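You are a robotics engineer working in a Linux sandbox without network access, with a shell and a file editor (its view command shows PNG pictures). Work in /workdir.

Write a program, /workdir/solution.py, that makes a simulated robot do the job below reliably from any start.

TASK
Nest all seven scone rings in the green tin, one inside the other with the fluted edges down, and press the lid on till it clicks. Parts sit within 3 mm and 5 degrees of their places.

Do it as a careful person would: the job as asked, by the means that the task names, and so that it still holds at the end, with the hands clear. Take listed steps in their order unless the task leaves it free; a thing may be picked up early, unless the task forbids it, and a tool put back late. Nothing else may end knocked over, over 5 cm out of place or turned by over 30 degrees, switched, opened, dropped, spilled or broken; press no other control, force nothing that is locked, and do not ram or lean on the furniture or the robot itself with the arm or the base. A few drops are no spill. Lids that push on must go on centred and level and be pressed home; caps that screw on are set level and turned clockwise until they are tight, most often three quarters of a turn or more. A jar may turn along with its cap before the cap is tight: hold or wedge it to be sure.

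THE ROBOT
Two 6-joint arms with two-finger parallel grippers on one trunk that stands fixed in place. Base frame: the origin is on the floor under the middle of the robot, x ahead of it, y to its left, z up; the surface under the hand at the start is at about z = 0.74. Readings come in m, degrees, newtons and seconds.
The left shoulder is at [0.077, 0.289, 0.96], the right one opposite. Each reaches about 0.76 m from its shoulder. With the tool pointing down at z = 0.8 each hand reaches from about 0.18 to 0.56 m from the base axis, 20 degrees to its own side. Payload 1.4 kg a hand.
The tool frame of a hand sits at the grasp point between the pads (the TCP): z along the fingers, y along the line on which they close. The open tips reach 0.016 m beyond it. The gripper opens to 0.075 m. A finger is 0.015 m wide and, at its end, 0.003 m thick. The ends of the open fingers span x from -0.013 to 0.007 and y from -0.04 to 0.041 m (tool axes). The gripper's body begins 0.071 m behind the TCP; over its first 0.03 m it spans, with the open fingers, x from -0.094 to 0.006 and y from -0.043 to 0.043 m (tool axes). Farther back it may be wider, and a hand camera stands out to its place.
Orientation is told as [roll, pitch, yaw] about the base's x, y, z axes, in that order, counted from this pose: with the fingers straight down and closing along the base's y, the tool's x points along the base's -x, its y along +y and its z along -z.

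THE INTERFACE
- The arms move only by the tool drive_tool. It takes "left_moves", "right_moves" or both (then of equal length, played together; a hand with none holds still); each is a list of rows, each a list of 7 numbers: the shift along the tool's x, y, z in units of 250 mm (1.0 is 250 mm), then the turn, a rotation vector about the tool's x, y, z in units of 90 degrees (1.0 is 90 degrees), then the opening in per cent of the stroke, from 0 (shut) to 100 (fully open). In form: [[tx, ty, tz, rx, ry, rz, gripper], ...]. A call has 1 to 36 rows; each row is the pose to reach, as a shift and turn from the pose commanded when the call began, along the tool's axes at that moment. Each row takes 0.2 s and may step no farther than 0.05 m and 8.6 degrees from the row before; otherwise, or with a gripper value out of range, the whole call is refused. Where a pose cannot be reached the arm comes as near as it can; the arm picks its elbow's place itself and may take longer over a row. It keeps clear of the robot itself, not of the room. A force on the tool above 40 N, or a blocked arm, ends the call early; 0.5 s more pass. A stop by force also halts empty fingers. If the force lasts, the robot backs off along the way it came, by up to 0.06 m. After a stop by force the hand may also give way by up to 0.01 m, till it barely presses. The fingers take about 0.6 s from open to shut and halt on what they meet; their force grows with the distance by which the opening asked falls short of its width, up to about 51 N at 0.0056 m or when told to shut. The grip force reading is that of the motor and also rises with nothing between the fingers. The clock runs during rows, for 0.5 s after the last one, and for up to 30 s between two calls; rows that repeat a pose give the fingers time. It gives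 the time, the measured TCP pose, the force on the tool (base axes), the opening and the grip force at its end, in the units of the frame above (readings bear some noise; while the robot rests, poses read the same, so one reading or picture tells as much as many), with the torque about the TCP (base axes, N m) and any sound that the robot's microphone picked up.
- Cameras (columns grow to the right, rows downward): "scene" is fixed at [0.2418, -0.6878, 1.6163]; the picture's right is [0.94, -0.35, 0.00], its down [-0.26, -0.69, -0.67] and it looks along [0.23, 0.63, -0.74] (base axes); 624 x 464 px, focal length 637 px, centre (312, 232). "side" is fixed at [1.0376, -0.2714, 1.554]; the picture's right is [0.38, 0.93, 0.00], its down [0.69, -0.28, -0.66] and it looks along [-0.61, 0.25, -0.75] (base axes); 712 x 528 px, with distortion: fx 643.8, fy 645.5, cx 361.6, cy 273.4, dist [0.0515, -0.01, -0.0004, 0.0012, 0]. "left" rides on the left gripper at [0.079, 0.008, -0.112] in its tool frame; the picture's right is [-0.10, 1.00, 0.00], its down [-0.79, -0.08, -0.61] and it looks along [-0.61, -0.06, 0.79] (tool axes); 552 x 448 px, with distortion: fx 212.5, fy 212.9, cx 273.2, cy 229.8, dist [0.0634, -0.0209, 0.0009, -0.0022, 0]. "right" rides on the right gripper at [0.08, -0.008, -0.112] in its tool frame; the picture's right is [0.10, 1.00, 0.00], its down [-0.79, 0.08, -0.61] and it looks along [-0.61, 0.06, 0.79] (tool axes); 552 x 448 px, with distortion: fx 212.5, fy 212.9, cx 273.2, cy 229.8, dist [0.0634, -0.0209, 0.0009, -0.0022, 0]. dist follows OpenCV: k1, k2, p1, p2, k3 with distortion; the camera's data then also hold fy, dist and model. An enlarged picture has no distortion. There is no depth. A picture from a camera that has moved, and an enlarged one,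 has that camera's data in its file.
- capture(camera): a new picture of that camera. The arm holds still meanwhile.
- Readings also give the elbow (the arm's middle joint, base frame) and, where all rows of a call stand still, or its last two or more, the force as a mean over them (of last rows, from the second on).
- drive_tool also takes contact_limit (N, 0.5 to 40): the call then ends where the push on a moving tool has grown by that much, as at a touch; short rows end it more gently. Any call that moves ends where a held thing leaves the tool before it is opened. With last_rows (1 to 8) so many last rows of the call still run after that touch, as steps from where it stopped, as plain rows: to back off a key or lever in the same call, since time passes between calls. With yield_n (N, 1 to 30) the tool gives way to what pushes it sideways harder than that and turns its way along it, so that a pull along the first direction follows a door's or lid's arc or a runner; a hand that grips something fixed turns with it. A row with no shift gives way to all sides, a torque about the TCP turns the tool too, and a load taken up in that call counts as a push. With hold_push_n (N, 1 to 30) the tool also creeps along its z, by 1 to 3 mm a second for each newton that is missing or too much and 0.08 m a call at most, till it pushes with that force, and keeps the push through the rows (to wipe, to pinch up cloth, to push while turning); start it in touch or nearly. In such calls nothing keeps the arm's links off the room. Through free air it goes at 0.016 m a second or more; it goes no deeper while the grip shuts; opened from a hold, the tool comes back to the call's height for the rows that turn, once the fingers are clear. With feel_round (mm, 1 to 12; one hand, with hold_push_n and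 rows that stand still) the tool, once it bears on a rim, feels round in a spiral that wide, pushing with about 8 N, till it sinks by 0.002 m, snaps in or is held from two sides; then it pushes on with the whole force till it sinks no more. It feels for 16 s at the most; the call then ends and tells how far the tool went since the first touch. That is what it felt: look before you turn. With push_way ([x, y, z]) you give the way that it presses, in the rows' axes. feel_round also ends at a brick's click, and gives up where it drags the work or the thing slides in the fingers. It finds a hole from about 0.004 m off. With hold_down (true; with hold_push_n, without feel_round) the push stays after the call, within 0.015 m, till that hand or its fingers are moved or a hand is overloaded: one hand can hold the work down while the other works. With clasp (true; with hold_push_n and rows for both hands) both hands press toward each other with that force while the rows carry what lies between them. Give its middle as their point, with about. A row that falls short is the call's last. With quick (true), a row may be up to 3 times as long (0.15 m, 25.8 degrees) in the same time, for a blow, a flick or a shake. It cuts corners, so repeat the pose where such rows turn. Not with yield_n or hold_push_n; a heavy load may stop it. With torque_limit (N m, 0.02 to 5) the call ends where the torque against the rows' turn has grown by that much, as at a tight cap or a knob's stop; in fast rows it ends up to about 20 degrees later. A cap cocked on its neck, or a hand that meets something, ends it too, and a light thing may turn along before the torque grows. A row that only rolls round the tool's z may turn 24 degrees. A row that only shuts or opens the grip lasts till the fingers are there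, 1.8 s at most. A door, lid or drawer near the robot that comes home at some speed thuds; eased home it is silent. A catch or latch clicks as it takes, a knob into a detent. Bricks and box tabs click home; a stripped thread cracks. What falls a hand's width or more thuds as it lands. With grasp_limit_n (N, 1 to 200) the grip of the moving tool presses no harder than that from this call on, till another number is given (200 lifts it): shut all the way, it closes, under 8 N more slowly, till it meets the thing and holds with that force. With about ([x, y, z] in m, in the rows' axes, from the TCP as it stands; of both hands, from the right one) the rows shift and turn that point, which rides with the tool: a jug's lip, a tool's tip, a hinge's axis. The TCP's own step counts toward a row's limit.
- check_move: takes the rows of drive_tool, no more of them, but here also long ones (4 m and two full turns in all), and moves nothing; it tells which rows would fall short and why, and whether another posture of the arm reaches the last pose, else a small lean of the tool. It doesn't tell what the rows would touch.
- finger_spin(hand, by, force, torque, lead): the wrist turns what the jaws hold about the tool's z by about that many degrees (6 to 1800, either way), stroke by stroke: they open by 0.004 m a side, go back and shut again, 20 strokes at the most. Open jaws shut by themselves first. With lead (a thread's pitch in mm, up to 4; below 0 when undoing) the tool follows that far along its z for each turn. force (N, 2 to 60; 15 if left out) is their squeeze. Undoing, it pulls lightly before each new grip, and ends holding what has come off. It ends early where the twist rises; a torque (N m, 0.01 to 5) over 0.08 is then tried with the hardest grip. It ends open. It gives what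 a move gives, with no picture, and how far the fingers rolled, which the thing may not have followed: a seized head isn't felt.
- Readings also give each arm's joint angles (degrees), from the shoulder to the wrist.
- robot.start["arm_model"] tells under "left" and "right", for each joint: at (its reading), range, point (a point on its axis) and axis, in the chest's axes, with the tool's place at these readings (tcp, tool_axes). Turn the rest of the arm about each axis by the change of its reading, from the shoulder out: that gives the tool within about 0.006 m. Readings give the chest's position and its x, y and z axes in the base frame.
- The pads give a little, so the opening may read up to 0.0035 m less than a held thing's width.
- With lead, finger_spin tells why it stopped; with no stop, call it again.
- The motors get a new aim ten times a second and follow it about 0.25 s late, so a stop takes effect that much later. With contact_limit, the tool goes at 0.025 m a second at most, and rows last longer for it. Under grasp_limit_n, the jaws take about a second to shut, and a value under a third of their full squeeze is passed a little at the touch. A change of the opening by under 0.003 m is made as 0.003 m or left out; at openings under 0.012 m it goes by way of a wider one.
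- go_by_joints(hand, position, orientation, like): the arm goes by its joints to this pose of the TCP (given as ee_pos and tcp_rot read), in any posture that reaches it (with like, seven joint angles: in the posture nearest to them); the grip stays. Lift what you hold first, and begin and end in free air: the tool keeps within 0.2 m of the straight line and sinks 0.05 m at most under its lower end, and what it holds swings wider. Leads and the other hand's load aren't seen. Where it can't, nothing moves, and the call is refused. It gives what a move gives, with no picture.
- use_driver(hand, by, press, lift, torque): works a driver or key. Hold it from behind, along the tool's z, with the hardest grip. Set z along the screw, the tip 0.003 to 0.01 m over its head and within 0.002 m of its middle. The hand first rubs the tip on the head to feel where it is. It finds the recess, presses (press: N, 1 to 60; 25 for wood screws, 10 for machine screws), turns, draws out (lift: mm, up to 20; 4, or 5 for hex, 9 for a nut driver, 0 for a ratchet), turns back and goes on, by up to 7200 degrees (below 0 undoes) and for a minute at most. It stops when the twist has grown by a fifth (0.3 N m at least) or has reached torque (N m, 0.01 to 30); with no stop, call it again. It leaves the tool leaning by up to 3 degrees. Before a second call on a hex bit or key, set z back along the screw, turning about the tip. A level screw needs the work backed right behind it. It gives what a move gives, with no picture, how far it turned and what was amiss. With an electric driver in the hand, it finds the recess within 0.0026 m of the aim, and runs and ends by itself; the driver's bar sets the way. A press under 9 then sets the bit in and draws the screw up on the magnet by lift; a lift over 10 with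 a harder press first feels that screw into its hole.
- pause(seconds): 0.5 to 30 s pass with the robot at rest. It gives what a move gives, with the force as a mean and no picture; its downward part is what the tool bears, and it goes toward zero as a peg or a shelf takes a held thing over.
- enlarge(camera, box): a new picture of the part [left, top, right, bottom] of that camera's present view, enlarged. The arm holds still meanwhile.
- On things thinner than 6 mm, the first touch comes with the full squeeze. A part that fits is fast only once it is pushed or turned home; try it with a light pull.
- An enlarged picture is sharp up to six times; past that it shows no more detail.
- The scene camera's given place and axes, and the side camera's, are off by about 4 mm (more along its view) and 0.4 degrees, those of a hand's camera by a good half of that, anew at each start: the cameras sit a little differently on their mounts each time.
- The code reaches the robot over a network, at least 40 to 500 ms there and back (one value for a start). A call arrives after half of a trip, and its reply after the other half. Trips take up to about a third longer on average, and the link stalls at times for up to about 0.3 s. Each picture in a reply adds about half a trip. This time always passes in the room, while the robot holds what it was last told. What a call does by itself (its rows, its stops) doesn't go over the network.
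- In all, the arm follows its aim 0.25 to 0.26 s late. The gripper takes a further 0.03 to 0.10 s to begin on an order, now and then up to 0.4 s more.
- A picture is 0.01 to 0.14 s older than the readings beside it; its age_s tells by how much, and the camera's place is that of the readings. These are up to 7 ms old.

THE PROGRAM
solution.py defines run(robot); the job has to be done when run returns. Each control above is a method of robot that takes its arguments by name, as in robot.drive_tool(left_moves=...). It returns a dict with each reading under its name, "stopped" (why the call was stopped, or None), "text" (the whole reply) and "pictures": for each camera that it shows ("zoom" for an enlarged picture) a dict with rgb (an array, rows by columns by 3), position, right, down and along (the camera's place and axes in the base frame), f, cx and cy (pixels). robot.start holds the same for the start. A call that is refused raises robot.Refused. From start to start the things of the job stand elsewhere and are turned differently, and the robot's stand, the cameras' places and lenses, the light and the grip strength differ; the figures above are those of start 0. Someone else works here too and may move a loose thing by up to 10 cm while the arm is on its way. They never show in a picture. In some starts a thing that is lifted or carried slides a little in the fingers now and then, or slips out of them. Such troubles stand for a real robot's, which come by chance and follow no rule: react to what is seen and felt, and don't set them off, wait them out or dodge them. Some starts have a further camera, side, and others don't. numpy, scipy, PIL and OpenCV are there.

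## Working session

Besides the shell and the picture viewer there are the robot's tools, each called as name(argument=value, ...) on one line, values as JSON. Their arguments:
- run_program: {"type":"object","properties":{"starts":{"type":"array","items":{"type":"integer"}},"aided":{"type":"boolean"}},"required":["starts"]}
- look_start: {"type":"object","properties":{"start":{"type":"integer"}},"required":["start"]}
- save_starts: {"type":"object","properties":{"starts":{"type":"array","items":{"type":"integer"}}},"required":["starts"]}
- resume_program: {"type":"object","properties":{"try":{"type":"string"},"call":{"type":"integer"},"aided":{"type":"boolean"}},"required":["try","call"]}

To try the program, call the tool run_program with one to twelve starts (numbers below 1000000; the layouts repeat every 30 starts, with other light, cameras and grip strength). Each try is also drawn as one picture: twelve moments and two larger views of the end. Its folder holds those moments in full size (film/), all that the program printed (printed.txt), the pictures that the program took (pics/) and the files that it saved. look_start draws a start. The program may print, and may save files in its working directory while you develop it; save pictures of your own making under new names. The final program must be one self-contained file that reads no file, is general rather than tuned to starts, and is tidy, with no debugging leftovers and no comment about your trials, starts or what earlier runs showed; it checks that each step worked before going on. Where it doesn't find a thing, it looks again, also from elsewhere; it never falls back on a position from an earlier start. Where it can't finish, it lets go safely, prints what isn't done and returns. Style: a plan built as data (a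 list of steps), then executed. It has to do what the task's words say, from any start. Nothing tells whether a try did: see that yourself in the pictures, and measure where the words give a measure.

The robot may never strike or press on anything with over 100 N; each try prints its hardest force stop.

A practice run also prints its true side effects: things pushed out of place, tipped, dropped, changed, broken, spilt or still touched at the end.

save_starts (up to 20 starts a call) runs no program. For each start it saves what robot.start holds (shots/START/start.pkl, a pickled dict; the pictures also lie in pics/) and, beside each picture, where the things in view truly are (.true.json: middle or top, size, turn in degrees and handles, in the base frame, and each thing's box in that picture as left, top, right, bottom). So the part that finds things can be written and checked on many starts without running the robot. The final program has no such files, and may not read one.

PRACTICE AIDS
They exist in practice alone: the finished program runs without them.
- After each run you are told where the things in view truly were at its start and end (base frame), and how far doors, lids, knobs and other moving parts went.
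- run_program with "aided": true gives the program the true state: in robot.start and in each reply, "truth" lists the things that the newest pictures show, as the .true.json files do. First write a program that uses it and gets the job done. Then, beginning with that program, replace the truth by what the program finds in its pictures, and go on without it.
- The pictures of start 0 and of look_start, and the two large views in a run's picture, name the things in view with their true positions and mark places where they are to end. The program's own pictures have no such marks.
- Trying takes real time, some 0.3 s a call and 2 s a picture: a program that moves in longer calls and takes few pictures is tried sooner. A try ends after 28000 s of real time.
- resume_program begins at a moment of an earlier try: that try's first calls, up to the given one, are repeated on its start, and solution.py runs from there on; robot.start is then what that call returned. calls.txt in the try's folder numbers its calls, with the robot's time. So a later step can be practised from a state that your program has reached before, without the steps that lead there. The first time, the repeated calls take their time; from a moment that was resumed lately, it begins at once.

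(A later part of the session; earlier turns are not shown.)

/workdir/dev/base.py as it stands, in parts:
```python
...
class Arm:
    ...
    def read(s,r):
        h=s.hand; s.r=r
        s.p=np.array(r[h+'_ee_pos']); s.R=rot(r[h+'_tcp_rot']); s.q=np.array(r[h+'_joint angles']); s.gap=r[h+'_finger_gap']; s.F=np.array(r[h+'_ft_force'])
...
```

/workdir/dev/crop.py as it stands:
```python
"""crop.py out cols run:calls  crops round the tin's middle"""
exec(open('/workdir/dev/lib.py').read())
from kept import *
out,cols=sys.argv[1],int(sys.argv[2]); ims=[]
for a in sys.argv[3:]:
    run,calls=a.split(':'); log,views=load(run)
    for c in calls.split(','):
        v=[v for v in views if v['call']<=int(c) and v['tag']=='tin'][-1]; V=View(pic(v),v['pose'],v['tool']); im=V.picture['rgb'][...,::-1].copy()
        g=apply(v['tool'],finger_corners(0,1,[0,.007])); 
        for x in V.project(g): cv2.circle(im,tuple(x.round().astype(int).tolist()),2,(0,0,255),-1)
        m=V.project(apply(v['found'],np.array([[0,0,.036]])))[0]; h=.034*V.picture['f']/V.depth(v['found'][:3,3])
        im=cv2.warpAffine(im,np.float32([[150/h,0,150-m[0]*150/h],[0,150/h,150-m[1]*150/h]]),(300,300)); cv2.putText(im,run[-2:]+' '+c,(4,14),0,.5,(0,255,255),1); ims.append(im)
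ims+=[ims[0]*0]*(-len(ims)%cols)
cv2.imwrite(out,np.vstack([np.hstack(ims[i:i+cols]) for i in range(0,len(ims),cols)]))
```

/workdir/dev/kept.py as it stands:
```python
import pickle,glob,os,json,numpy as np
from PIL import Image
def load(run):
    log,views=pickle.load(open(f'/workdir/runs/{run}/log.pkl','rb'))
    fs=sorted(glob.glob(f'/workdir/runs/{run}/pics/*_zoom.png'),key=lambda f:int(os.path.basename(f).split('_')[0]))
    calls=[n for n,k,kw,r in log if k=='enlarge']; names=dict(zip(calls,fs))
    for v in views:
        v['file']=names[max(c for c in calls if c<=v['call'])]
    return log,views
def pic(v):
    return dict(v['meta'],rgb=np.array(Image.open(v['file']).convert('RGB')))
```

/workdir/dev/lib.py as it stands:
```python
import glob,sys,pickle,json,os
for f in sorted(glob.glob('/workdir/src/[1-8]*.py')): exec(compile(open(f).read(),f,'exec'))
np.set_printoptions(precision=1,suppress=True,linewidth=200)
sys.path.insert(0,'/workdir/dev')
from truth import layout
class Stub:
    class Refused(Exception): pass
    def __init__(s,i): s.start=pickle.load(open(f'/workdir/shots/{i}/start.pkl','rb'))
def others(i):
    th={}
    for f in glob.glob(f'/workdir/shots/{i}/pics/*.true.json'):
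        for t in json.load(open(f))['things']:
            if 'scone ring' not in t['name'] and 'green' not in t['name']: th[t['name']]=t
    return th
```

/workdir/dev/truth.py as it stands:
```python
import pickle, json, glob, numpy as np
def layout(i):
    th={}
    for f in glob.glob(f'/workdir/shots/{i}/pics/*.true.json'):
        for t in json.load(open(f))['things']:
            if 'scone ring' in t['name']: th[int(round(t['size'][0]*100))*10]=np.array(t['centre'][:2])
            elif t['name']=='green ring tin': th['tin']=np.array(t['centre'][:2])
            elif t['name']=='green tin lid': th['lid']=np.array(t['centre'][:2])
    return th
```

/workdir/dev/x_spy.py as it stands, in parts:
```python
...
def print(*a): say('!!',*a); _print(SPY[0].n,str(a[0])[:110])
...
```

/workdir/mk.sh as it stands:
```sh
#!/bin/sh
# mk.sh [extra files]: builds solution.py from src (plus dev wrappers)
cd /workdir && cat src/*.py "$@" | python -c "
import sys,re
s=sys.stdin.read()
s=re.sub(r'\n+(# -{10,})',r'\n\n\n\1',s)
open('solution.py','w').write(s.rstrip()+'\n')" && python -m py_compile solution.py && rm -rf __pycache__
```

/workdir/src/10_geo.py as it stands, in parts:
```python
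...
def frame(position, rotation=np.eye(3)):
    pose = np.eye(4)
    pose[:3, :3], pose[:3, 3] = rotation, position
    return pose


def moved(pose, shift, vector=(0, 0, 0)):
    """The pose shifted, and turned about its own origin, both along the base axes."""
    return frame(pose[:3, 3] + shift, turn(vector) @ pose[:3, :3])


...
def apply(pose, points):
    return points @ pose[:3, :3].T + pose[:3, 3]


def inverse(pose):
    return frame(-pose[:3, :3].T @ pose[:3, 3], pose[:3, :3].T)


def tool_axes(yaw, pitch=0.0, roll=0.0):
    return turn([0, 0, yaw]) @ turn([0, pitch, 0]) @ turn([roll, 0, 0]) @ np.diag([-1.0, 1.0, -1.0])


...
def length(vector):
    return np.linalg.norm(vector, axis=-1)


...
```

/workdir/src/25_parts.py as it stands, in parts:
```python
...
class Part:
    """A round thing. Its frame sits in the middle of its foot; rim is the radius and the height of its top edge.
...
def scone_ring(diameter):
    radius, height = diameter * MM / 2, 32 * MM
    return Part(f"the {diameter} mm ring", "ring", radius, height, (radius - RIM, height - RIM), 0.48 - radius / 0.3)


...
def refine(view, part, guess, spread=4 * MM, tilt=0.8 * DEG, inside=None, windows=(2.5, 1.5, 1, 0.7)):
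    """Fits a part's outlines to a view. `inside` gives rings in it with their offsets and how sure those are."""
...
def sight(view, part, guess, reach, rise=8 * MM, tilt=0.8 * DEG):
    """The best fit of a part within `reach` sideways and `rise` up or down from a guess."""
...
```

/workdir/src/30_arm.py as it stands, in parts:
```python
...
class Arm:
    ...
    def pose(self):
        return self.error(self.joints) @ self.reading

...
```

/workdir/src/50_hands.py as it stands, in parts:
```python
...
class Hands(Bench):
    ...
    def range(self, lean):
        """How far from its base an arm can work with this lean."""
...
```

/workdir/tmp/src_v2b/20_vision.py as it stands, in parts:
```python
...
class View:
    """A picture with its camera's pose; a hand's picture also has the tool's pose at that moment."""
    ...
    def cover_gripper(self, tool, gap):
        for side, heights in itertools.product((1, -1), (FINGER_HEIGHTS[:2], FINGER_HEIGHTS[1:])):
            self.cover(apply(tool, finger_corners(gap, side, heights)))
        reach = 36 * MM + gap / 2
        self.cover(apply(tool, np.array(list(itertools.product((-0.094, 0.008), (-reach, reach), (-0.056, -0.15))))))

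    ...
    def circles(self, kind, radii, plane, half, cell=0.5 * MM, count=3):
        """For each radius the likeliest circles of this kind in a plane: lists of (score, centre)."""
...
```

```bash
cd /workdir; ./mk.sh dev/x_spy.py; cat > tmp/lag3.py <<'E'
exec(open('/workdir/dev/lib.py').read())
def things(truth):
    th={}
    for t in truth or []:
        if 'scone ring' in t['name']: th[int(round(max(t['size'][:2])*100))*10]=t
        elif t['name']=='green ring tin': th['tin']=t
        elif t['name']=='green tin lid': th['lid']=t
    return th
def rd(r,h):
    a,b,c=np.array(r[h+'_tcp_rot'])*DEG; return frame(r[h+'_ee_pos'],tool_axes(c,b,a))
out=[]
for f in sorted(glob.glob('runs/031*/log.pkl')+glob.glob('runs/029*/log.pkl')+glob.glob('runs/028*/log.pkl')):
    log,views=pickle.load(open(f,'rb')); prev={}
    for i,(n,k,kw,r) in enumerate(log):
        if k!='drive_tool': continue
        h=list(kw)[0].split('_')[0]; rows=np.array(kw[h+'_moves']); p=prev.get(h); prev[h]=r
        if p is None or rows[-1,6]>0 or length(rows[-1,:3])<.2: continue
        T=rd(r,h); held=[(key,t) for key,t in things(r.get('truth')).items() if t['centre'][2]>.785 and length(np.array(t['centre'])-T[:3,3])<.1]
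        if not held: continue
        key,t=held[0]; later=[(things(x[3].get('truth')).get(key),x[3]) for x in log[i+1:i+4] if h+'_tcp_rot' in x[3]]; later=[x for x in later if x[0]]
        if not later: continue
        a=apply(inverse(T),np.array(t['centre'])); b=apply(inverse(rd(later[0][1],h)),np.array(later[0][0]['centre']))
        dq=np.array(r[h+'_joint angles'])-np.array(p[h+'_joint angles'])
        if abs(rows[-1,:3]@T[2,:3])<.14: out.append((dq[3]/(len(rows)-1)/.2,f[5:-8],n,key,len(rows),(a-b)*1000,dq[[0,1,3,4]],[round(q['age_s'],2) for q in r['pictures'].values()][:4],round(r['clock']-log[i-1][3].get('clock',0),1)))
out.sort(key=lambda o:o[0])
for o in out[:-40:12]+out[-40:]: print('%.0f'%o[0],*o[1:])
E
python tmp/lag3.py
```

```text
-47 029_start105 183 80 5 [-0.2  0.1 -0.3] [  5.7  22.4 -37.5  14.9] [] 240.2
-37 031_start113 422 30 5 [0.1 0.4 0.2] [-11.4  16.9 -29.6  12.3] [] 427.4
-30 029_start138 84 90 9 [-0.1  0.2 -0.1] [ 22.6  31.  -47.6  15.4] [] 110.1
-23 028_start91 234 60 8 [-0.2 -0.2 -0.2] [ 25.   19.4 -32.9  13.3] [] 347.4
-20 031_start132 400 40 10 [-0.1  0.8  0.4] [ 49.   28.2 -36.7   7.7] [] 467.8
-15 028_start102 381 40 5 [ 0.1 -0.2  0.1] [-17.2   8.  -11.7   3.2] [] 463.9
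-12 031_start109 391 50 6 [-0.1  0.  -0.8] [ 19.8   6.9 -11.6   4.5] [] 587.2
-9 028_start124 547 lid 17 [ 0.  -0.   0.1] [ 69.   14.1 -27.9  13.5] [] 606.1
-2 031_start112 557 lid 8 [ 1.   0.8 -0.5] [23.8 -3.6 -3.2  6.5] [] 591.7
1 028_start114 239 70 4 [ 0.  -0.7  0.8] [10.3 -1.2  0.6  0.3] [] 304.5
4 029_start141 443 30 9 [-0.1  0.   0. ] [27.6 -5.3  6.5 -1.5] [] 589.8
7 031_start110 342 40 8 [-0.   0.  -0.1] [31.1 -8.2 10.4 -1.4] [] 349.2
11 029_start138 524 lid 5 [-0.3 -0.   0.4] [13.7 -8.   8.9 -0.5] [] 537.6
14 031_start125 84 tin 6 [-0.   0.2  0.3] [15.3 -8.6 13.9 -5.1] [] 114.1
16 028_start97 347 40 7 [-0.2  0.6  1.4] [ 23.6 -12.9  19.3  -5.7] [] 402.6
17 028_start90 460 lid 10 [ 0.   0.1 -0.1] [ 27.6 -22.2  30.5  -8.2] [] 441.5
19 028_start100 372 40 5 [-0.1  0.1 -0.1] [-13.5  -9.5  15.5  -5.5] [] 388.9
24 031_start113 466 lid 8 [0.8 0.6 0.3] [ 23.1 -21.   33.5 -11.6] [] 470.3
26 028_start103 127 80 9 [-0.1  0.3  0.2] [ 22.7 -24.   41.3 -16.4] [] 140.0
27 029_start138 550 lid 10 [ 0.   0.1 -0. ] [-29.4 -30.   49.1 -19.2] [] 572.9
31 029_start104 182 80 9 [-0.7 -0.5  0.3] [-24.8 -28.6  49.5 -20.3] [] 221.2
32 031_start156 277 60 10 [0.1 0.1 0.2] [ 28.2 -40.8  58.3 -17. ] [] 329.9
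34 028_start114 352 50 13 [ 1.   0.2 -0.2] [ 27.8 -48.   81.2 -32.4] [] 442.6
36 028_start103 262 60 12 [0.1 0.2 0.2] [-34.1 -46.8  79.9 -31.9] [] 281.8
39 031_start156 315 50 8 [0.2 0.  0.2] [  7.9 -38.1  54.  -15.4] [] 370.8
42 031_start109 437 40 6 [0.2 0.3 0.3] [  0.3 -26.9  41.9 -14.3] [] 644.8
45 028_start97 148 80 11 [-0.   0.4 -0.7] [ -1.8 -59.   90.2 -32.9] [] 184.5
49 029_start137 234 80 5 [49.3  5.  23.6] [-12.2 -23.4  39.2 -20.6] [] 284.3
49 031_start109 290 60 6 [-0.3 -1.1  1. ] [  9.5 -28.5  49.  -19.8] [] 433.7
49 029_start104 361 40 5 [ 0.1 -0.  -0. ] [ -2.5 -23.9  39.5 -14.7] [] 384.5
50 031_start109 353 60 7 [ 0.  -0.1 -0. ] [-10.8 -36.5  60.2 -22.7] [] 536.2
50 028_start87 417 30 6 [ 0.  -0.5 -0.3] [ -0.9 -28.6  50.4 -21.1] [] 594.0
52 028_start102 298 50 5 [ 0.6 -0.5  0.3] [ -5.9 -21.9  41.2 -19.2] [] 359.9
52 028_start87 154 80 5 [ 0.4 -0.6  1.2] [  7.6 -24.   41.2 -16.8] [] 239.2
52 029_start141 123 90 6 [ 0.3 -0.3  0.3] [ -2.9 -29.1  51.7 -22. ] [] 190.9
52 028_start99 404 30 5 [-0.   0.  -0.1] [  8.8 -22.7  41.4 -18.3] [] 438.8
52 031_start109 331 60 5 [ 0.1 -0.7  0.6] [  6.7 -23.4  41.4 -19.1] [] 498.1
52 031_start154 101 tin 8 [0.7 0.6 0.1] [  7.  -41.9  72.8 -30.2] [] 2.4
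52 028_start99 238 60 5 [-0.4  1.7 -0.1] [ -4.5 -23.   41.8 -18.8] [] 271.5
52 028_start114 445 40 5 [-0.8 -0.6 -0.4] [ -9.9 -24.   41.9 -17.4] [] 560.9
53 028_start124 105 tin 8 [ 0.3 -0.7  1.4] [  7.3 -42.6  74.5 -32.8] [] 2.3
54 028_start124 169 90 5 [-0.   0.1  0.1] [ -3.5 -25.2  42.9 -15.9] [] 223.2
54 029_start137 84 tin 5 [ 1.5 -0.6 -0.2] [  7.3 -23.4  42.9 -18.8] [] 112.3
54 029_start138 135 80 8 [1.4 0.8 0.8] [ 11.2 -45.3  75.9 -30.3] [] 154.3
55 031_start125 246 70 5 [ 0.5 -1.   0. ] [  0.5 -25.   44.1 -18.5] [] 289.3
55 028_start91 383 30 6 [0.7 0.6 0.4] [ -0.1 -31.1  55.2 -21.9] [] 549.1
55 031_start158 125 90 9 [ 1.1 -0.5  0.1] [ -2.  -52.7  88.5 -35.5] [] 232.0
55 029_start115 358 40 5 [0.9 0.8 0.9] [  0.  -25.2  44.3 -18.9] [] 392.4
56 029_start138 207 70 5 [ 0.2 -0.6  0.7] [ -7.5 -24.6  44.8 -19.2] [] 229.2
56 031_start158 241 70 8 [28.7  0.7  6.1] [  6.3 -44.4  78.4 -33.8] [] 400.6
56 031_start132 84 90 6 [ 0.2 -0.2  0.9] [  4.6 -31.   56.2 -24.8] [] 127.0
56 031_start110 385 30 5 [0.9 0.3 0.7] [  0.  -25.5  45.2 -19.1] [] 389.3
57 029_start115 216 70 4 [1.  0.3 0.9] [ -5.5 -19.1  33.9 -14.9] [] 248.4
57 031_start145 456 40 5 [ 0.6 -0.7  0.3] [ -0.1 -25.7  45.6 -19.1] [] 608.6
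57 031_start109 84 90 4 [0.1 0.4 0.4] [  0.5 -19.8  34.4 -13.7] [] 149.0
57 031_start128 123 90 9 [14.4 -0.7  2.2] [ -1.9 -53.6  91.9 -36.3] [] 175.1
58 028_start92 338 50 6 [0.1 0.1 0.1] [ -8.4 -31.2  57.6 -26.3] [] 348.2
58 029_start119 441 30 4 [0.8 0.7 1.1] [ -0.1 -19.6  34.7 -14.3] [] 661.7
59 031_start113 87 tin 5 [ 0.8  0.4 -0. ] [ -3.  -26.1  47.1 -20.7] [] 1.6
61 031_start128 262 70 7 [14.9  0.2  5.3] [  4.7 -42.2  73.1 -29.4] [] 315.6
62 028_start102 88 90 6 [ 0.4 -0.1  0.5] [  4.9 -33.7  62.3 -27.6] [] 125.6
63 031_start128 84 tin 5 [14.2 -1.4  5.9] [  1.5 -28.   50.2 -21. ] [] 117.0
63 031_start110 471 lid 3 [ 0.5 -1.7 -0.3] [ -0.1 -14.7  25.3  -9.7] [] 472.8
63 028_start100 256 60 4 [0.5 1.7 0.7] [  0.3 -21.6  38.  -15.7] [] 273.6
64 031_start158 84 tin 5 [22.4 -1.6  9.3] [  3.2 -27.6  50.8 -22.8] [] 155.7
69 028_start114 418 40 5 [ 0.  -0.6  0.3] [  2.1 -30.2  55.2 -26.4] [] 527.4
74 029_start138 357 50 4 [16.8 -0.1  5.7] [  0.7 -22.8  44.1 -20. ] [] 378.9
```

```bash
cd /workdir; cat > tmp/some.py <<'E'
import sys,glob,pickle,numpy as np
np.set_printoptions(precision=3,suppress=True,linewidth=200)
def things(truth):
    th={}
    for t in truth or []:
        if 'scone ring' in t['name']: th[int(round(max(t['size'][:2])*100))*10]=t
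        elif t['name']=='green ring tin': th['tin']=t
        elif t['name']=='green tin lid': th['lid']=t
    return th
for f in sorted(sum([glob.glob(f'runs/{a}*/log.pkl') for a in sys.argv[1].split(',')],[])):
    log,views=pickle.load(open(f,'rb')); last={}; T=open(f[:-7]+'trace.txt').read().split('\n')
    for n,k,kw,r in log:
        for name,t in things(r.get('truth')).items():
            c=np.array(t['centre'])
            if name in last and np.linalg.norm(c-last[name][1])>.028 and c[2]<.762 and last[name][1][2]<.762:
                nxt=[l[:40] for l in T if l[:3].strip().isdigit() and int(l[:3])>=n and ('sight' in l or 'picked' in l)][:1]
                hs=[np.array(x[3][h+'_ee_pos']) for x in log[:n] for h in [list(x[2])[0].split('_')[0]] if x[1]=='drive_tool'][-1]
                print(f[5:-8],last[name][0],'->',n,name,last[name][1][:2],c[:2],'hand',hs,nxt)
            last[name]=(n,c)
E
python tmp/some.py 019,023,024,025,026,028,029,031 2>&1 | cut -c1-190; python - <<'E'
import pickle,glob,numpy as np
z=[]
for f in sorted(glob.glob('/workdir/runs/031*/steers.pkl')+glob.glob('/workdir/runs/029*/steers.pkl')):
    s=[x for x in pickle.load(open(f,'rb')) if x['who']=='put_down']
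    for i in range(0,len(s)-2,3): z.append([s[i+k]['miss'][2]+h for k,h in enumerate((20,4,-6))])
z=np.array(z); print(len(z)); print(np.percentile(z,[0,5,50,95,98,100],axis=0).round(1))
E
```

```text
019_start63 191 -> 192 60 [0.3   0.042] [ 0.325 -0.013] hand [0.295 0.046 0.838] ['193   sight measure 60 sup 0.08 d [21.8 ']
019_start65 262 -> 263 50 [ 0.52  -0.345] [ 0.466 -0.309] hand [ 0.517 -0.344  0.81 ] ['264   sight measure 50 sup 0.03 d [5.6 9']
019_start66 195 -> 196 60 [0.537 0.247] [0.583 0.281] hand [0.538 0.248 0.842] ['197   sight measure 60 sup 0.09 d [14.3 ']
019_start67 435 -> 436 tin [ 0.534 -0.075] [ 0.504 -0.051] hand [ 0.498 -0.05   0.81 ] ['440   sight glance lid sup 0.03 d [-30.7']
019_start67 435 -> 436 30 [ 0.529 -0.072] [ 0.499 -0.048] hand [ 0.498 -0.05   0.81 ] ['440   sight glance lid sup 0.03 d [-30.7']
019_start67 435 -> 436 40 [ 0.532 -0.073] [ 0.502 -0.049] hand [ 0.498 -0.05   0.81 ] ['440   sight glance lid sup 0.03 d [-30.7']
019_start67 435 -> 436 50 [ 0.529 -0.074] [ 0.499 -0.05 ] hand [ 0.498 -0.05   0.81 ] ['440   sight glance lid sup 0.03 d [-30.7']
019_start67 435 -> 436 60 [ 0.531 -0.074] [ 0.502 -0.05 ] hand [ 0.498 -0.05   0.81 ] ['440   sight glance lid sup 0.03 d [-30.7']
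019_start67 435 -> 436 70 [ 0.534 -0.075] [ 0.504 -0.051] hand [ 0.498 -0.05   0.81 ] ['440   sight glance lid sup 0.03 d [-30.7']
019_start67 435 -> 436 80 [ 0.533 -0.076] [ 0.503 -0.052] hand [ 0.498 -0.05   0.81 ] ['440   sight glance lid sup 0.03 d [-30.7']
019_start67 435 -> 436 90 [ 0.535 -0.076] [ 0.505 -0.053] hand [ 0.498 -0.05   0.81 ] ['440   sight glance lid sup 0.03 d [-30.7']
019_start69 197 -> 198 80 [0.337 0.227] [0.343 0.258] hand [0.34  0.265 0.831] []
019_start70 105 -> 106 80 [0.487 0.049] [0.528 0.093] hand [0.509 0.022 0.841] ['107   sight measure 80 sup 0.16 d [ 26.5']
019_start73 273 -> 274 tin [ 0.354 -0.176] [ 0.372 -0.123] hand [0.512 0.05  0.849] ['283   sight glance 70 sup 0.63 d [4.  2.']
019_start73 273 -> 274 80 [ 0.35  -0.174] [ 0.371 -0.119] hand [0.512 0.05  0.849] ['283   sight glance 70 sup 0.63 d [4.  2.']
019_start73 273 -> 274 90 [ 0.353 -0.174] [ 0.37  -0.122] hand [0.512 0.05  0.849] ['283   sight glance 70 sup 0.63 d [4.  2.']
019_start74 113 -> 114 tin [ 0.566 -0.125] [ 0.529 -0.145] hand [ 0.323 -0.322  0.848] ['122   sight glance 90 sup 0.65 d [ 7.9 -']
019_start74 122 -> 123 90 [ 0.331 -0.281] [ 0.388 -0.301] hand [ 0.333 -0.327  0.836] ['124   sight measure 90 sup 0.10 d [ 32.4']
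019_start77 107 -> 108 tin [ 0.585 -0.142] [ 0.528 -0.313] hand [ 0.512 -0.387  0.826] ['116   sight glance 90 sup 0.25 d [-24.9 ']
019_start77 111 -> 112 tin [ 0.533 -0.312] [ 0.541 -0.269] hand [ 0.522 -0.386  0.754] ['116   sight glance 90 sup 0.25 d [-24.9 ']
024_start65 152 -> 153 90 [ 0.51  -0.237] [ 0.532 -0.147] hand [ 0.511 -0.282  0.809] ['154   sight follow 90 sup 0.09 d [-2.4  ']
024_start68 107 -> 108 tin [0.5   0.295] [0.425 0.352] hand [0.477 0.293 0.814] ['109   sight view_tin tin sup 0.04 d [  9']
025_start72 91 -> 92 70 [0.496 0.225] [0.56  0.254] hand [0.56  0.186 0.809] [' 93   sight follow 90 sup 0.52 d [ 0.4 -']
025_start96 321 -> 322 60 [0.537 0.247] [0.486 0.217] hand [0.538 0.249 0.838] ['323   sight follow 60 sup 0.07 d [  3.3 ']
026_start107 69 -> 70 tin [ 0.597 -0.14 ] [ 0.544 -0.127] hand [ 0.607 -0.191  0.833] [' 71   sight follow tin sup 0.06 d [ 7.  ']
026_start68 71 -> 72 tin [0.606 0.323] [0.644 0.315] hand [0.587 0.371 0.813] [' 73   sight follow tin sup 0.09 d [14.9 ']
026_start81 125 -> 126 50 [0.619 0.297] [0.597 0.356] hand [0.575 0.263 0.835] ['127   sight follow 90 sup 0.62 d [ 1.2 -']
026_start94 97 -> 98 50 [0.564 0.232] [0.481 0.267] hand [0.54  0.226 0.851] ['102   sight glance tin sup 0.04 d [-15.7']
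028_start114 208 -> 209 70 [ 0.475 -0.212] [ 0.436 -0.142] hand [ 0.478 -0.245  0.809] ['210   sight follow 70 sup 0.06 d [-11.7 ']
028_start124 127 -> 128 90 [0.555 0.056] [0.57  0.096] hand [0.569 0.093 0.842] ['132   sight view_tin tin sup 0.57 d [-0.']
028_start87 346 -> 347 40 [ 0.323 -0.116] [ 0.259 -0.138] hand [ 0.319 -0.12   0.835] ['348   sight follow 40 sup 0.07 d [17.9 -']
028_start97 70 -> 71 tin [ 0.527 -0.07 ] [ 0.481 -0.09 ] hand [ 0.543 -0.122  0.838] [' 72   sight follow tin sup 0.05 d [-10.9']
028_start97 72 -> 73 tin [ 0.472 -0.095] [ 0.443 -0.108] hand [ 0.466 -0.106  0.923] [' 74   sight glance tin sup 0.06 d [ 7.4 ']
029_start104 70 -> 71 tin [ 0.577 -0.123] [ 0.597 -0.177] hand [ 0.596 -0.173  0.847] [' 72   sight follow tin sup 0.05 d [  6.6']
029_start137 93 -> 94 tin [ 0.498 -0.099] [ 0.495 -0.034] hand [ 0.514 -0.146  0.838] [' 95   sight follow tin sup 0.05 d [-4.2 ']
031_start109 298 -> 299 60 [0.449 0.029] [0.519 0.027] hand [0.447 0.035 0.839] ['300   sight follow 60 sup 0.08 d [ 38.5 ']
031_start110 70 -> 71 90 [ 0.471 -0.174] [ 0.435 -0.136] hand [ 0.482 -0.216  0.835] [' 72   sight follow 90 sup 0.08 d [ 30.2 ']
031_start113 474 -> 475 lid [0.425 0.101] [0.426 0.168] hand [0.421 0.097 0.836] ['476   sight follow lid sup 0.04 d [ -2.6']
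031_start125 95 -> 96 90 [ 0.512 -0.241] [ 0.572 -0.268] hand [ 0.515 -0.286  0.83 ] [' 97   sight follow 90 sup 0.07 d [18.9 2']
031_start128 122 -> 123 50 [0.538 0.12 ] [0.446 0.15 ] hand [0.425 0.208 0.824] ['132   sight follow 90 sup 0.54 d [ 4.7 -']
031_start145 70 -> 71 tin [ 0.458 -0.015] [ 0.516 -0.031] hand [ 0.481 -0.066  0.836] [' 72   sight follow tin sup 0.07 d [-21.8']
031_start156 162 -> 163 80 [0.468 0.457] [0.434 0.506] hand [0.452 0.504 0.839] ['164   sight follow 80 sup 0.08 d [13.3 -']
63
[[15.8  0.2 -3.9]
 [16.5  0.9 -2.6]
 [18.4  3.  -0. ]
 [20.3  5.1  4.1]
 [26.5  7.9  4.2]
 [28.9 20.9 17. ]]
```

```bash
cd /workdir; grep -n -E 'picked 30' runs/031_start118/trace.txt; awk '/picked 30/{f=1} f' runs/031_start118/trace.txt | grep -v 'sight view_tin' | cut -c1-210 | sed -n 1,75p | sed 's/90:.*50:/50:/'
```

```text
276:384 picked 30 left lean 12 gap 28.7 grip_height 24.9 tilt [0.  0.1]
384 picked 30 left lean 12 gap 28.7 grip_height 24.9 tilt [0.  0.1]
386 post right True [212.4 121.4 930.9] tin [315.3 403.7]
387   sight track 30 sup 0.39 d [0.  2.5 0.8] z 61.3 tilt [-1.7 -2.9] vs true [-0.8  2. ]
387   tin sup 0.47 z 0.1 mid [ 0.2 -0.4 60.3] err [-0.7  0.1 -0.7] tilt [-0.3  0. ] 0 F [-0.6 -0.7  0.7]
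388     cross right tin 0.48 held 0.00 by [0. 0. 0.] err [-0.7  0.1 -0.7]
390   sight track 30 sup 0.41 d [ 5.2  2.2 -4.2] z 42.6 tilt [-3. -1.] vs true [4.6 2. ]
390   tin sup 0.50 z -0.0 mid [ 0.3 -0.5 46.4] err [ 0.4 -0.4 -0.6] tilt [-0.4 -0. ] 1 F [ 1.2 -0.3  0.7]
391     cross right tin 0.49 held 0.02 by [0. 0. 0.] err [ 0.4 -0.4 -0.6]
393   tin sup 0.50 z -0.2 mid [ 0.4 -0.4 38.1] err [ 0.4 -0.3 -0.9] tilt [ 0.3 -0. ] 1 F [-1.1 -1.9  0.4]
394     cross right tin 0.48 held 0.14 by [0. 0. 0.] err [ 0.4 -0.3 -0.9]
396   tin sup 0.51 z -0.5 mid [-0.  0. 30.] err [-0.   0.1  0. ] tilt [-0.1 -0. ] 1 F [1.3 0.  0.7]
397     cross right tin 0.48 held 0.20 by [0. 0. 0.] err [-0.   0.1  0. ]
399   tin sup 0.51 z -0.3 mid [-0.3 -0.1 22.5] err [ 0.7 -0.4  0.5] tilt [-0.3  0. ] 2 F [ 0.9 -0.2  0.8]
400     cross right tin 0.48 held 0.20 by [0. 0. 0.] err [ 0.7 -0.4  0.5]
402   tin sup 0.52 z -0.6 mid [-0.5  0.1 16.7] err [-0.5  0.1  0.7] tilt [ 1.2 -0.1] 2 F [-1.1 -1.1  0.4]
403     cross right tin 0.48 held 0.27 by [0. 0. 0.] err [-0.5  0.1  0.7]
406   tin sup 0.49 90(0.75) 80(0.76) 70(0.75) 60(0.77) 50(0.78) 40(0.69) 30(0.56)
406 seated 30 True 50:[ 0.6 -0.9]/[ 1. -1.] 40:[0.7 0.1]/[1. 0.] 30:[-2.6 -0.6]/[-2. -1.]
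409   tin sup 0.48 90(0.76) 80(0.76) 70(0.75) 60(0.76) 50(0.77) 40(0.69) 30(0.53)
409   nudged 30 True 50:[ 0.6 -0.9]/[ 1. -1.] 40:[0.7 0.1]/[1. 0.] 30:[-2.6 -0.6]/[-2. -1.]
411   tin sup 0.50 90(0.76) 80(0.77) 70(0.76) 60(0.78) 50(0.79) 40(0.69) 30(0.54)
411   nudged 30 True 50:[ 0.5 -0.9]/[ 1. -1.] 40:[0.6 0. ]/[1. 0.] 30:[-2.7 -0.6]/[-2. -1.]
413   tin sup 0.50 90(0.77) 80(0.78) 70(0.76) 60(0.78) 50(0.79) 40(0.69) 30(0.55)
413   nudged 30 True 50:[ 0.5 -0.9]/[ 1. -1.] 40:[0.6 0. ]/[1. 0.] 30:[-2.7 -0.5]/[-2. -1.]
415   tin sup 0.52 90(0.77) 80(0.79) 70(0.79) 60(0.79) 50(0.80) 40(0.69) 30(0.68)
415   nudged 30 True 50:[ 0.5 -0.9]/[ 1. -1.] 40:[0.6 0. ]/[1. 0.] 30:[-2.6 -0.7]/[-2. -1.]
417   tin sup 0.51 90(0.77) 80(0.79) 70(0.78) 60(0.79) 50(0.79) 40(0.72) 30(0.62)
417   nudged 30 True 50:[ 0.5 -1. ]/[ 1. -1.] 40:[0.5 0. ]/[1. 0.] 30:[-2.7 -0.6]/[-2. -1.]
419   tin sup 0.51 90(0.77) 80(0.79) 70(0.78) 60(0.79) 50(0.80) 40(0.71) 30(0.60)
419   nudged 30 True 50:[ 0.5 -1. ]/[ 1. -1.] 40:[0.5 0. ]/[1. 0.] 30:[-2.7 -0.5]/[-2. -1.]
421   tin sup 0.50 90(0.77) 80(0.78) 70(0.78) 60(0.78) 50(0.80) 40(0.73) 30(0.61)
421   nudged 30 True 50:[ 0.5 -1. ]/[ 1. -1.] 40:[0.6 0. ]/[1. 0.] 30:[-2.3 -0.4]/[-2. -1.]
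423   tin sup 0.50 90(0.76) 80(0.78) 70(0.77) 60(0.78) 50(0.79) 40(0.80) 30(0.46)
423   nudged 30 True 50:[ 0.5 -1. ]/[ 1. -1.] 40:[0.7 0. ]/[1. 0.] 30:[-4.4 -0.9]/[1. 0.]
425   tin sup 0.49 90(0.77) 80(0.78) 70(0.77) 60(0.77) 50(0.79) 40(0.78) 30(0.38)
425   nudged 30 True 50:[ 0.5 -1. ]/[ 1. -1.] 40:[2.  0.2]/[3. 0.] 30:[-2.9 -0.7]/[5. 1.]
427   tin sup 0.49 90(0.76) 80(0.77) 70(0.76) 60(0.78) 50(0.77) 40(0.77) 30(0.40)
427   nudged 30 True 50:[ 0.8 -0.8]/[ 1. -1.] 40:[3.4 0.4]/[4. 1.] 30:[-1.7  0.1]/[8. 2.]
429   tin sup 0.49 90(0.76) 80(0.77) 70(0.76) 60(0.77) 50(0.77) 40(0.76) 30(0.42)
429   nudged 30 True 50:[ 1.2 -0.8]/[ 2. -1.] 40:[4.  0.5]/[5. 1.] 30:[-1.4  1.2]/[8. 2.]
431   tin sup 0.49 90(0.76) 80(0.77) 70(0.76) 60(0.77) 50(0.77) 40(0.75) 30(0.39)
431   nudged 30 True 50:[ 1.3 -0.7]/[ 2. -1.] 40:[4.1 0.5]/[5. 1.] 30:[-1.1  1.4]/[8. 2.]
433   tin sup 0.48 90(0.75) 80(0.76) 70(0.75) 60(0.76) 50(0.73) 40(0.67) 30(0.32)
433   nudged 30 False 50:[ 1.3 -0.7]/[ 2. -1.] 40:[4.1 0.5]/[5. 1.] 30:[-1.1  1.4]/[8. 2.]
433 !! Could not centre the 30 mm ring: the 30 mm ring does not show clearly in the tin.
436   tin sup 0.48 90(0.75) 80(0.76) 70(0.75) 60(0.76) 50(0.73) 40(0.66) 30(0.31)
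436   nudged 30 False 50:[ 1.3 -0.7]/[ 2. -1.] 40:[4.1 0.5]/[5. 1.] 30:[-1.1  1.4]/[8. 2.]
436 !! Could not centre the 30 mm ring: the 30 mm ring does not show clearly in the tin.
439   sight follow lid sup 0.44 d [-7.   3.4  1.2] z 1.2 tilt [ 0.2 -0.7] vs true [1.6 4.1]
441   sight follow lid sup 0.47 d [-0.6  0.3 -0.1] z 1.2 tilt [ 0.2 -0.8] vs true [1.  4.4]
443   sight follow lid sup 0.46 d [-0.5 -0.2 -0.1] z 1.0 tilt [ 0.3 -0.8] vs true [0.5 4.2]
445   sight follow lid sup 0.44 d [ 0.1 -0.6 -0.1] z 0.9 tilt [ 0.2 -0.7] vs true [0.6 3.6]
447   sight follow lid sup 0.44 d [-0.1  0.2  0.4] z 1.3 tilt [ 0.2 -0.7] vs true [0.5 3.8]
450 picked lid left lean 20 gap 22.3 grip_height 16.2 tilt [0.  0.3]
451 !! Could not press the lid on: the left arm stopped short (stopped in row 7 (left hand): the held thing left the tool; the commanded pose is now the measured one).
455   sight glance tin sup 0.45 d [ 1.7 -0.4  0.1] z 0.1 tilt [0.  0.1] vs true [ 0.7 -0.9]
455   learn left [ 1.4  0.7 -0.7  1.3  0.4 -2.4]
457   sight glance lid sup 0.04 d [ 13.8 -27.7   9.6] z 9.6 tilt [-0. -0.] vs true [-1.7 97.1]
464   sight glance lid sup 0.51 d [ 3.4 -2.1  1.8] z 1.8 tilt [ 0.2 -0.5] vs true [2.  2.6]
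464   learn left [ 1.3  0.7 -0.7  1.3  0.4 -2.3]
467   sight follow lid sup 0.50 d [-0.8 -0.2  0.6] z 0.6 tilt [ 0.1 -0.6] vs true [1.  2.5]
469   sight follow lid sup 0.53 d [-0.4 -0.4 -0.4] z 0.3 tilt [ 0.1 -0.6] vs true [0.5 2.1]
471   sight follow lid sup 0.54 d [-0.3  0.4 -0.1] z 0.1 tilt [ 0.1 -0.6] vs true [0.3 2.6]
473   sight follow lid sup 0.54 d [-0.2 -0.6  0.3] z 0.4 tilt [ 0.1 -0.6] vs true [0.  1.9]
475   sight follow lid sup 0.54 d [-0.4  0.4 -0.3] z 0.1 tilt [ 0.  -0.6] vs true [-0.4  2.4]
478 picked lid left lean 20 gap 22.3 grip_height 15.8 tilt [-0.1  0. ]
480 post right True [217.4 121.  928. ] tin [316.6 403.2]
481   tin sup 0.44 z 0.8 mid [ 0.7 -0.1 85.8] err [-0.5 -0.7  0.3] tilt [-0.2  0. ] 0 F [ 2.8  0.8 -4.1]
482     cross right tin 0.48 held 0.35 by [-0.  0.  0.] err [-0.5 -0.7  0.4]
484   tin sup 0.48 z 0.8 mid [-1.5 -0.2 63.8] err [-0.5 -0.5 -0.7] tilt [0.2 0. ] 0 F [ 0.5 -1.2  0.6]
485     cross right tin 0.50 held 0.42 by [-0.4  0.   0.3] err [-0.8 -0.5 -0.3]
487   tin sup 0.46 z 1.2 mid [-0.2 -0.1 50.4] err [-0.2 -0.1 -1.1] tilt [0.4 0. ] 1 F [ 0.5 -0.4  1.2]
488     cross right tin 0.53 held 0.38 by [-0.6  0.   0.5] err [-0.7 -0.  -0.6]
490   tin sup 0.47 z 0.7 mid [-0.1  0.  43.8] err [0.  0.1 0.3] tilt [ 0.7 -0. ] 1 F [ 0.2 -0.2  1.1]
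491     cross right tin 0.56 held 0.38 by [ 0. -0. -0.] err [0.1 0.1 0.3]
```

```bash
cd /workdir; cat dev/land.py; python dev/land.py 031 | cut -c1-200 | tail -22; grep -h NUDGED runs/0{28,29,31}*/trace.txt | cut -c5-60 | sort -k2,2 | column -c 200
```

```text
import sys; sys.path.insert(0,'dev')
from lib import *
rows=[]
for run in sorted(sum([glob.glob(f'runs/{a}*') for a in sys.argv[1].split(',')],[])):
    log,views=pickle.load(open(f'{run}/log.pkl','rb')); last=None
    for v in views:
        if v['tag']=='tin' and 'mid' in v: last=v
        elif v['tag']=='tin' and v['who']=='seated' and last and v['call']-last['call']<6 and last['held'] in v['inside']:
            k=last['held']; off,sup=v['inside'][k]; Z=last['Z']; t=(np.array(v['truth'][k]['centre'])-v['truth']['tin']['centre'])@Z*1000
            rows.append((k,*last['mid'],*(np.r_[off,0]@Z*1000)[:2],*t[:2],*last['err'][:2],sup)); 
            if len(sys.argv)>2 or length(t[:2])>2.1: print(run[5:],v['call'],k,'mid',last['mid'],'err',last['err'],'landed',(np.r_[off,0]@Z*1000)[:2],'true',t[:2],'sup %.2f'%sup)
            last=None
R=np.array(rows); np.set_printoptions(precision=2)
for nm,s in(('wall',R[:,0]>60),('60,50',(R[:,0]<=60)&(R[:,0]>40)),('40,30',R[:,0]<=40)):
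    r=R[s]; print(nm,len(r),'landed',r[:,4:6].mean(0),r[:,4:6].std(0),'shift',(r[:,4:6]-r[:,1:3]).mean(0),(r[:,4:6]-r[:,1:3]).std(0),'err',r[:,8:10].mean(0),r[:,8:10].std(0),'seat est-true',(r[:,4:6]-r[:,6:8]).mean(0),(r[:,4:6]-r[:,6:8]).std(0))
031_start110 172 80 mid [ 0.2 -0.8 14.5] err [0.2 0.7 0.5] landed [-0.5 -1.8] true [-0.7 -2.1] sup 0.55
031_start110 433 30 mid [-0.7  0.6 10.2] err [0.7 0.6 0.2] landed [-2.5  1.1] true [-2.9  1.4] sup 0.67
031_start112 525 30 mid [ 0.5  0.8 13.6] err [-1.4  0.4  1.6] landed [ 2.9 -0.3] true [ 3.1 -0.4] sup 0.66
031_start118 406 30 mid [-0.5  0.1 12.7] err [-0.5  0.1  0.7] landed [-2.6  0.4] true [-2.2 -0.2] sup 0.56
031_start125 195 80 mid [-0.2 -0.2 12.3] err [-0.9  0.5  0.3] landed [ 1.4 -1.1] true [ 2.1 -0.7] sup 0.51
031_start125 531 30 mid [ 0.4 -0.2 10.6] err [ 1.2  0.5 -0.4] landed [-1.7 -0. ] true [-2.2 -0.6] sup 0.71
031_start128 171 90 mid [-0.4 -0.1 17.4] err [-0.4 -0.1 -0.6] landed [-1.1  2.1] true [-1.  2.] sup 0.56
031_start132 364 50 mid [ 0.4  0.3 14.9] err [-1.7 -0.5  0.9] landed [1.5 0.5] true [2.1 0.8] sup 0.55
031_start132 448 40 mid [-0.3  0.7 13. ] err [-2.5 -1.1  2. ] landed [2.3 0.7] true [3.1 0.7] sup 0.60
031_start145 250 70 mid [ 0.8 -0.2 13.5] err [ 0.8 -0.2  1.5] landed [-2.1  0.9] true [-2.2  0.6] sup 0.64
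031_start145 501 40 mid [-0.3  0.6 12.9] err [ 0.4 -0.1  0.9] landed [-1.1  2. ] true [-0.7  2.1] sup 0.64
031_start158 463 40 mid [-0.9  0.  14.6] err [-0.8  1.   0.6] landed [1.  0.2] true [ 1.9 -1.1] sup 0.58
031_start158 517 30 mid [-0.4 -0.7 13.1] err [-0.4  0.3  0.1] landed [-1.3 -1.9] true [-1.2 -2.9] sup 0.61
wall 35 landed [ 0.03 -0.21] [0.91 0.82] shift [-0.   -0.11] [0.88 0.8 ] err [-0.03  0.17] [0.49 0.54] seat est-true [0.1  0.11] [0.47 0.41]
60,50 22 landed [-0.09 -0.  ] [0.83 0.58] shift [-0.25  0.04] [0.83 0.4 ] err [0.1  0.16] [0.69 0.57] seat est-true [-0.01  0.18] [0.47 0.43]
40,30 22 landed [-0.38  0.05] [1.47 0.76] shift [-0.27 -0.01] [1.4 0.7] err [-0.14  0.15] [0.87 0.5 ] seat est-true [-0.22  0.14] [0.47 0.48]bash: column: command not found
```

```bash
cd /workdir; python dev/crop.py tmp/c.png 4 031_start118:409,415,421,423,425,427,433,436; grep -h NUDGED runs/0{28,29,31}*/trace.txt | cut -c12-60 | sort | paste - - - - | cut -c1-200
```

```text
30 [ 0.1 -0.4] [1. 0.]	30 [ 0.3 -0. ] [0. 0.]	30 [ 0.5 -0.3] [ 1. -1.]	30 [ 0.5 -1.4] [ 1. -1.]
30 [ 0.8 -0.6] [1. 0.]	30 [ 1.  -0.1] [ 1. -1.]	30 [ 1.  -0.1] [1. 0.]	30 [ 1.  -0.2] [ 1. -1.]
30 [ 1.  -0.6] [ 2. -1.]	30 [-0.1  1. ] [0. 1.]	30 [-0.1 -0.8] [ 0. -1.]	30 [-0.2  0.4] [-1.  0.]
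30 [-0.3 -0.5] [ 0. -1.]	30 [-0.6  0.6] [-1.  1.]	30 [-1.1  1.4] [-1.  1.]	30 [-1.2 -0.3] [-1.  0.]
30 [0.1 0.1] [0. 0.]	30 [0.1 0.7] [0. 0.]	30 [0.3 1.4] [1. 1.]	30 [1.  0.3] [0. 0.]
30 [1. 0.] [1. 0.]	30 [1.1 1.6] [1. 2.]	30 [2.4 0.1] [2. 0.]	40 [ 0.4 -0.1] [ 1. -1.]
40 [-0.3  0.2] [0. 0.]	40 [-0.4  0.4] [0. 0.]	40 [-0.7 -0.5] [-1. -1.]	40 [-1.  -0.3] [-1.  0.]
40 [0.2 0.1] [1. 0.]	40 [0.4 0. ] [ 0. -1.]	50 [ 0.1 -0.2] [0. 0.]	50 [ 0.4 -0.3] [ 0. -1.]
50 [-0.  -0.3] [0. 0.]	50 [0.5 0.3] [1. 0.]	50 [0.9 0.6] [1. 1.]	60 [ 0.7 -0.1] [ 1. -1.]
60 [0.  0.1] [0. 0.]	70 [-0.6 -0.2] [0. 0.]	70 [0.3 0.1] [1. 0.]	70 [0.4 0.3] [0. 0.]
80 [ 0.1 -0.2] [0. 0.]	80 [ 0.1 -0.2] [0. 0.]	80 [ 0.5 -0.5] [ 0. -1.]	80 [-0.2 -0.8] [0. 0.]
80 [-0.3 -0.4] [ 0. -1.]	80 [0.5 0.1] [1. 0.]	80 [0.6 0.1] [1. 0.]	90 [ 0.  -0.3] [-1.  0.]
90 [ 0.1 -0.1] [ 0. -1.]	90 [ 0.6 -0. ] [1. 0.]	90 [-0.3  0.3] [0. 0.]	90 [-0.5 -0. ] [0. 0.]
90 [-0.7  0.1] [ 0. -1.]	90 [-0.7 -0.2] [-1.  0.]	90 [0.3 0.4] [1. 0.]	
```

View /workdir/tmp/c.png

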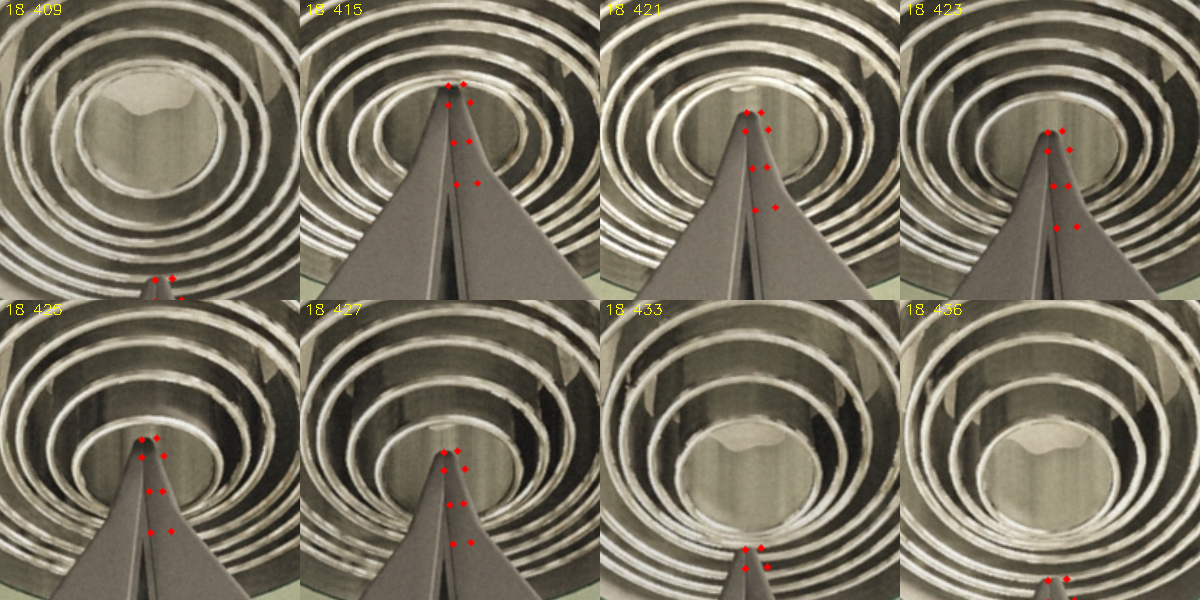

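```bash
cd /workdir; cat dev/kept.py; cp -r src tmp/src_v3; cat > tmp/seat.py <<'E'
exec(open('/workdir/dev/lib.py').read())
from kept import *
import time
tin=Part("the tin", "tin", 51 * MM, 40 * MM, (49.8 * MM, 39.8 * MM), 0.25)
RINGS={d:scone_ring(d) for d in range(90,20,-10)}
PLAY=4.5*MM
def search(view,pose,rings):
    inside={}; centre=pose[:3,3]
    for ring in rings:
        plane=moved(pose,centre-pose[:3,3])@frame(ring.hub+UP*TIN_FLOOR)
        found=view.circles("ring",[ring.rim[0]],plane,PLAY,count=1)[0]
        centre=centre+found[0][1]-plane[:3,3]
        inside[ring]=((centre-pose[:3,3])[:2],1*MM)
    return refine(view,tin,pose,2*MM,inside=inside,windows=(1.5,1,0.7))
rows=[]; neg=[]; t0=time.time()
runs=sorted(sum([glob.glob(f'runs/{a}*') for a in sys.argv[1].split(',')],[]))
for run in runs:
    run=run[5:]; log,views=load(run); gap=0
    for v in views:
        if v['tag']=='inspect': gap=v['gap']
        if not(v['tag']=='tin' and v['who']=='seated'): continue
        V=View(pic(v),v['pose'],v['tool']); V.cover_gripper(v['tool'],gap)
        tr=lambda k:(np.array(v['truth'][k]['centre'])-v['truth']['tin']['centre'])[:2]
        ks=[k for k in RINGS if length(tr(k))<.02]
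        if not ks: continue
        p0=sight(V,tin,frame(v['found'][:3,3]),22*MM,12*MM).pose
        s=search(V,p0,[RINGS[k] for k in ks])
        for k in ks:
            e=length(s.inside[RINGS[k]][0]-tr(k))*1000; eo=length(v['inside'][k][0]-tr(k))*1000 if k in v['inside'] else 0
            rows.append((k,e,eo,s.inside[RINGS[k]][1],k==ks[-1]))
            if e>1.8 or eo>1.8 or s.inside[RINGS[k]][1]<.45: print(run,v['call'],k,'err %.1f old %.1f sup %.2f'%(e,eo,s.inside[RINGS[k]][1]))
        if ks[-1]>30 and gap>.004 and abs(gap-ks[-1]/1000)<.1:
            s=search(V,p0,[RINGS[k] for k in ks+[ks[-1]-10]]); u=s.inside[RINGS[ks[-1]-10]]; neg.append(u[1])
            if u[1]>.33: print(run,v['call'],'absent',ks[-1]-10,'%.2f'%u[1],(u[0]-s.inside[RINGS[ks[-1]]][0])*1000)
R=np.array(rows); np.set_printoptions(precision=2)
print(len(R),'err',np.percentile(R[:,1],[50,90,99,100]),'old',np.percentile(R[:,2],[50,90,99,100]),'sup',np.percentile(R[R[:,4]>0,3],[0,1,5,50]),'absent',np.percentile(neg,[50,90,99,100]),time.time()-t0)
E
(python tmp/seat.py 031_start11,031_start10,031_start12 > tmp/o1.txt 2>&1 &  python tmp/seat.py 031_start13,031_start14,031_start15 > tmp/o2.txt 2>&1; wait); tail -40 tmp/o1.txt; tail -40 tmp/o2.txt
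```

```text
import pickle,glob,os,json,numpy as np
from PIL import Image
def load(run):
    log,views=pickle.load(open(f'/workdir/runs/{run}/log.pkl','rb'))
    fs=sorted(glob.glob(f'/workdir/runs/{run}/pics/*_zoom.png'),key=lambda f:int(os.path.basename(f).split('_')[0]))
    calls=[n for n,k,kw,r in log if k=='enlarge']; names=dict(zip(calls,fs))
    for v in views:
        v['file']=names[max(c for c in calls if c<=v['call'])]
    return log,views
def pic(v):
    return dict(v['meta'],rgb=np.array(Image.open(v['file']).convert('RGB')))
031_start118 423 30 err 0.9 old 5.5 sup 0.66
031_start118 425 30 err 2.1 old 8.1 sup 0.72
031_start118 427 30 err 1.1 old 9.9 sup 0.62
031_start118 429 30 err 0.7 old 9.4 sup 0.65
031_start118 431 30 err 0.6 old 9.1 sup 0.65
031_start118 433 30 err 0.6 old 8.8 sup 0.53
031_start118 436 30 err 0.5 old 9.2 sup 0.54
996 err [0.5  0.86 1.11 2.06] old [0.5  0.9  1.27 9.9 ] sup [0.49 0.5  0.51 0.61] absent [0.23 0.26 0.27 0.27] 101.56934404373169
744 err [0.54 1.09 1.49 1.59] old [0.54 1.09 1.52 1.64] sup [0.49 0.5  0.52 0.63] absent [0.23 0.26 0.28 0.28] 72.80289101600647
```

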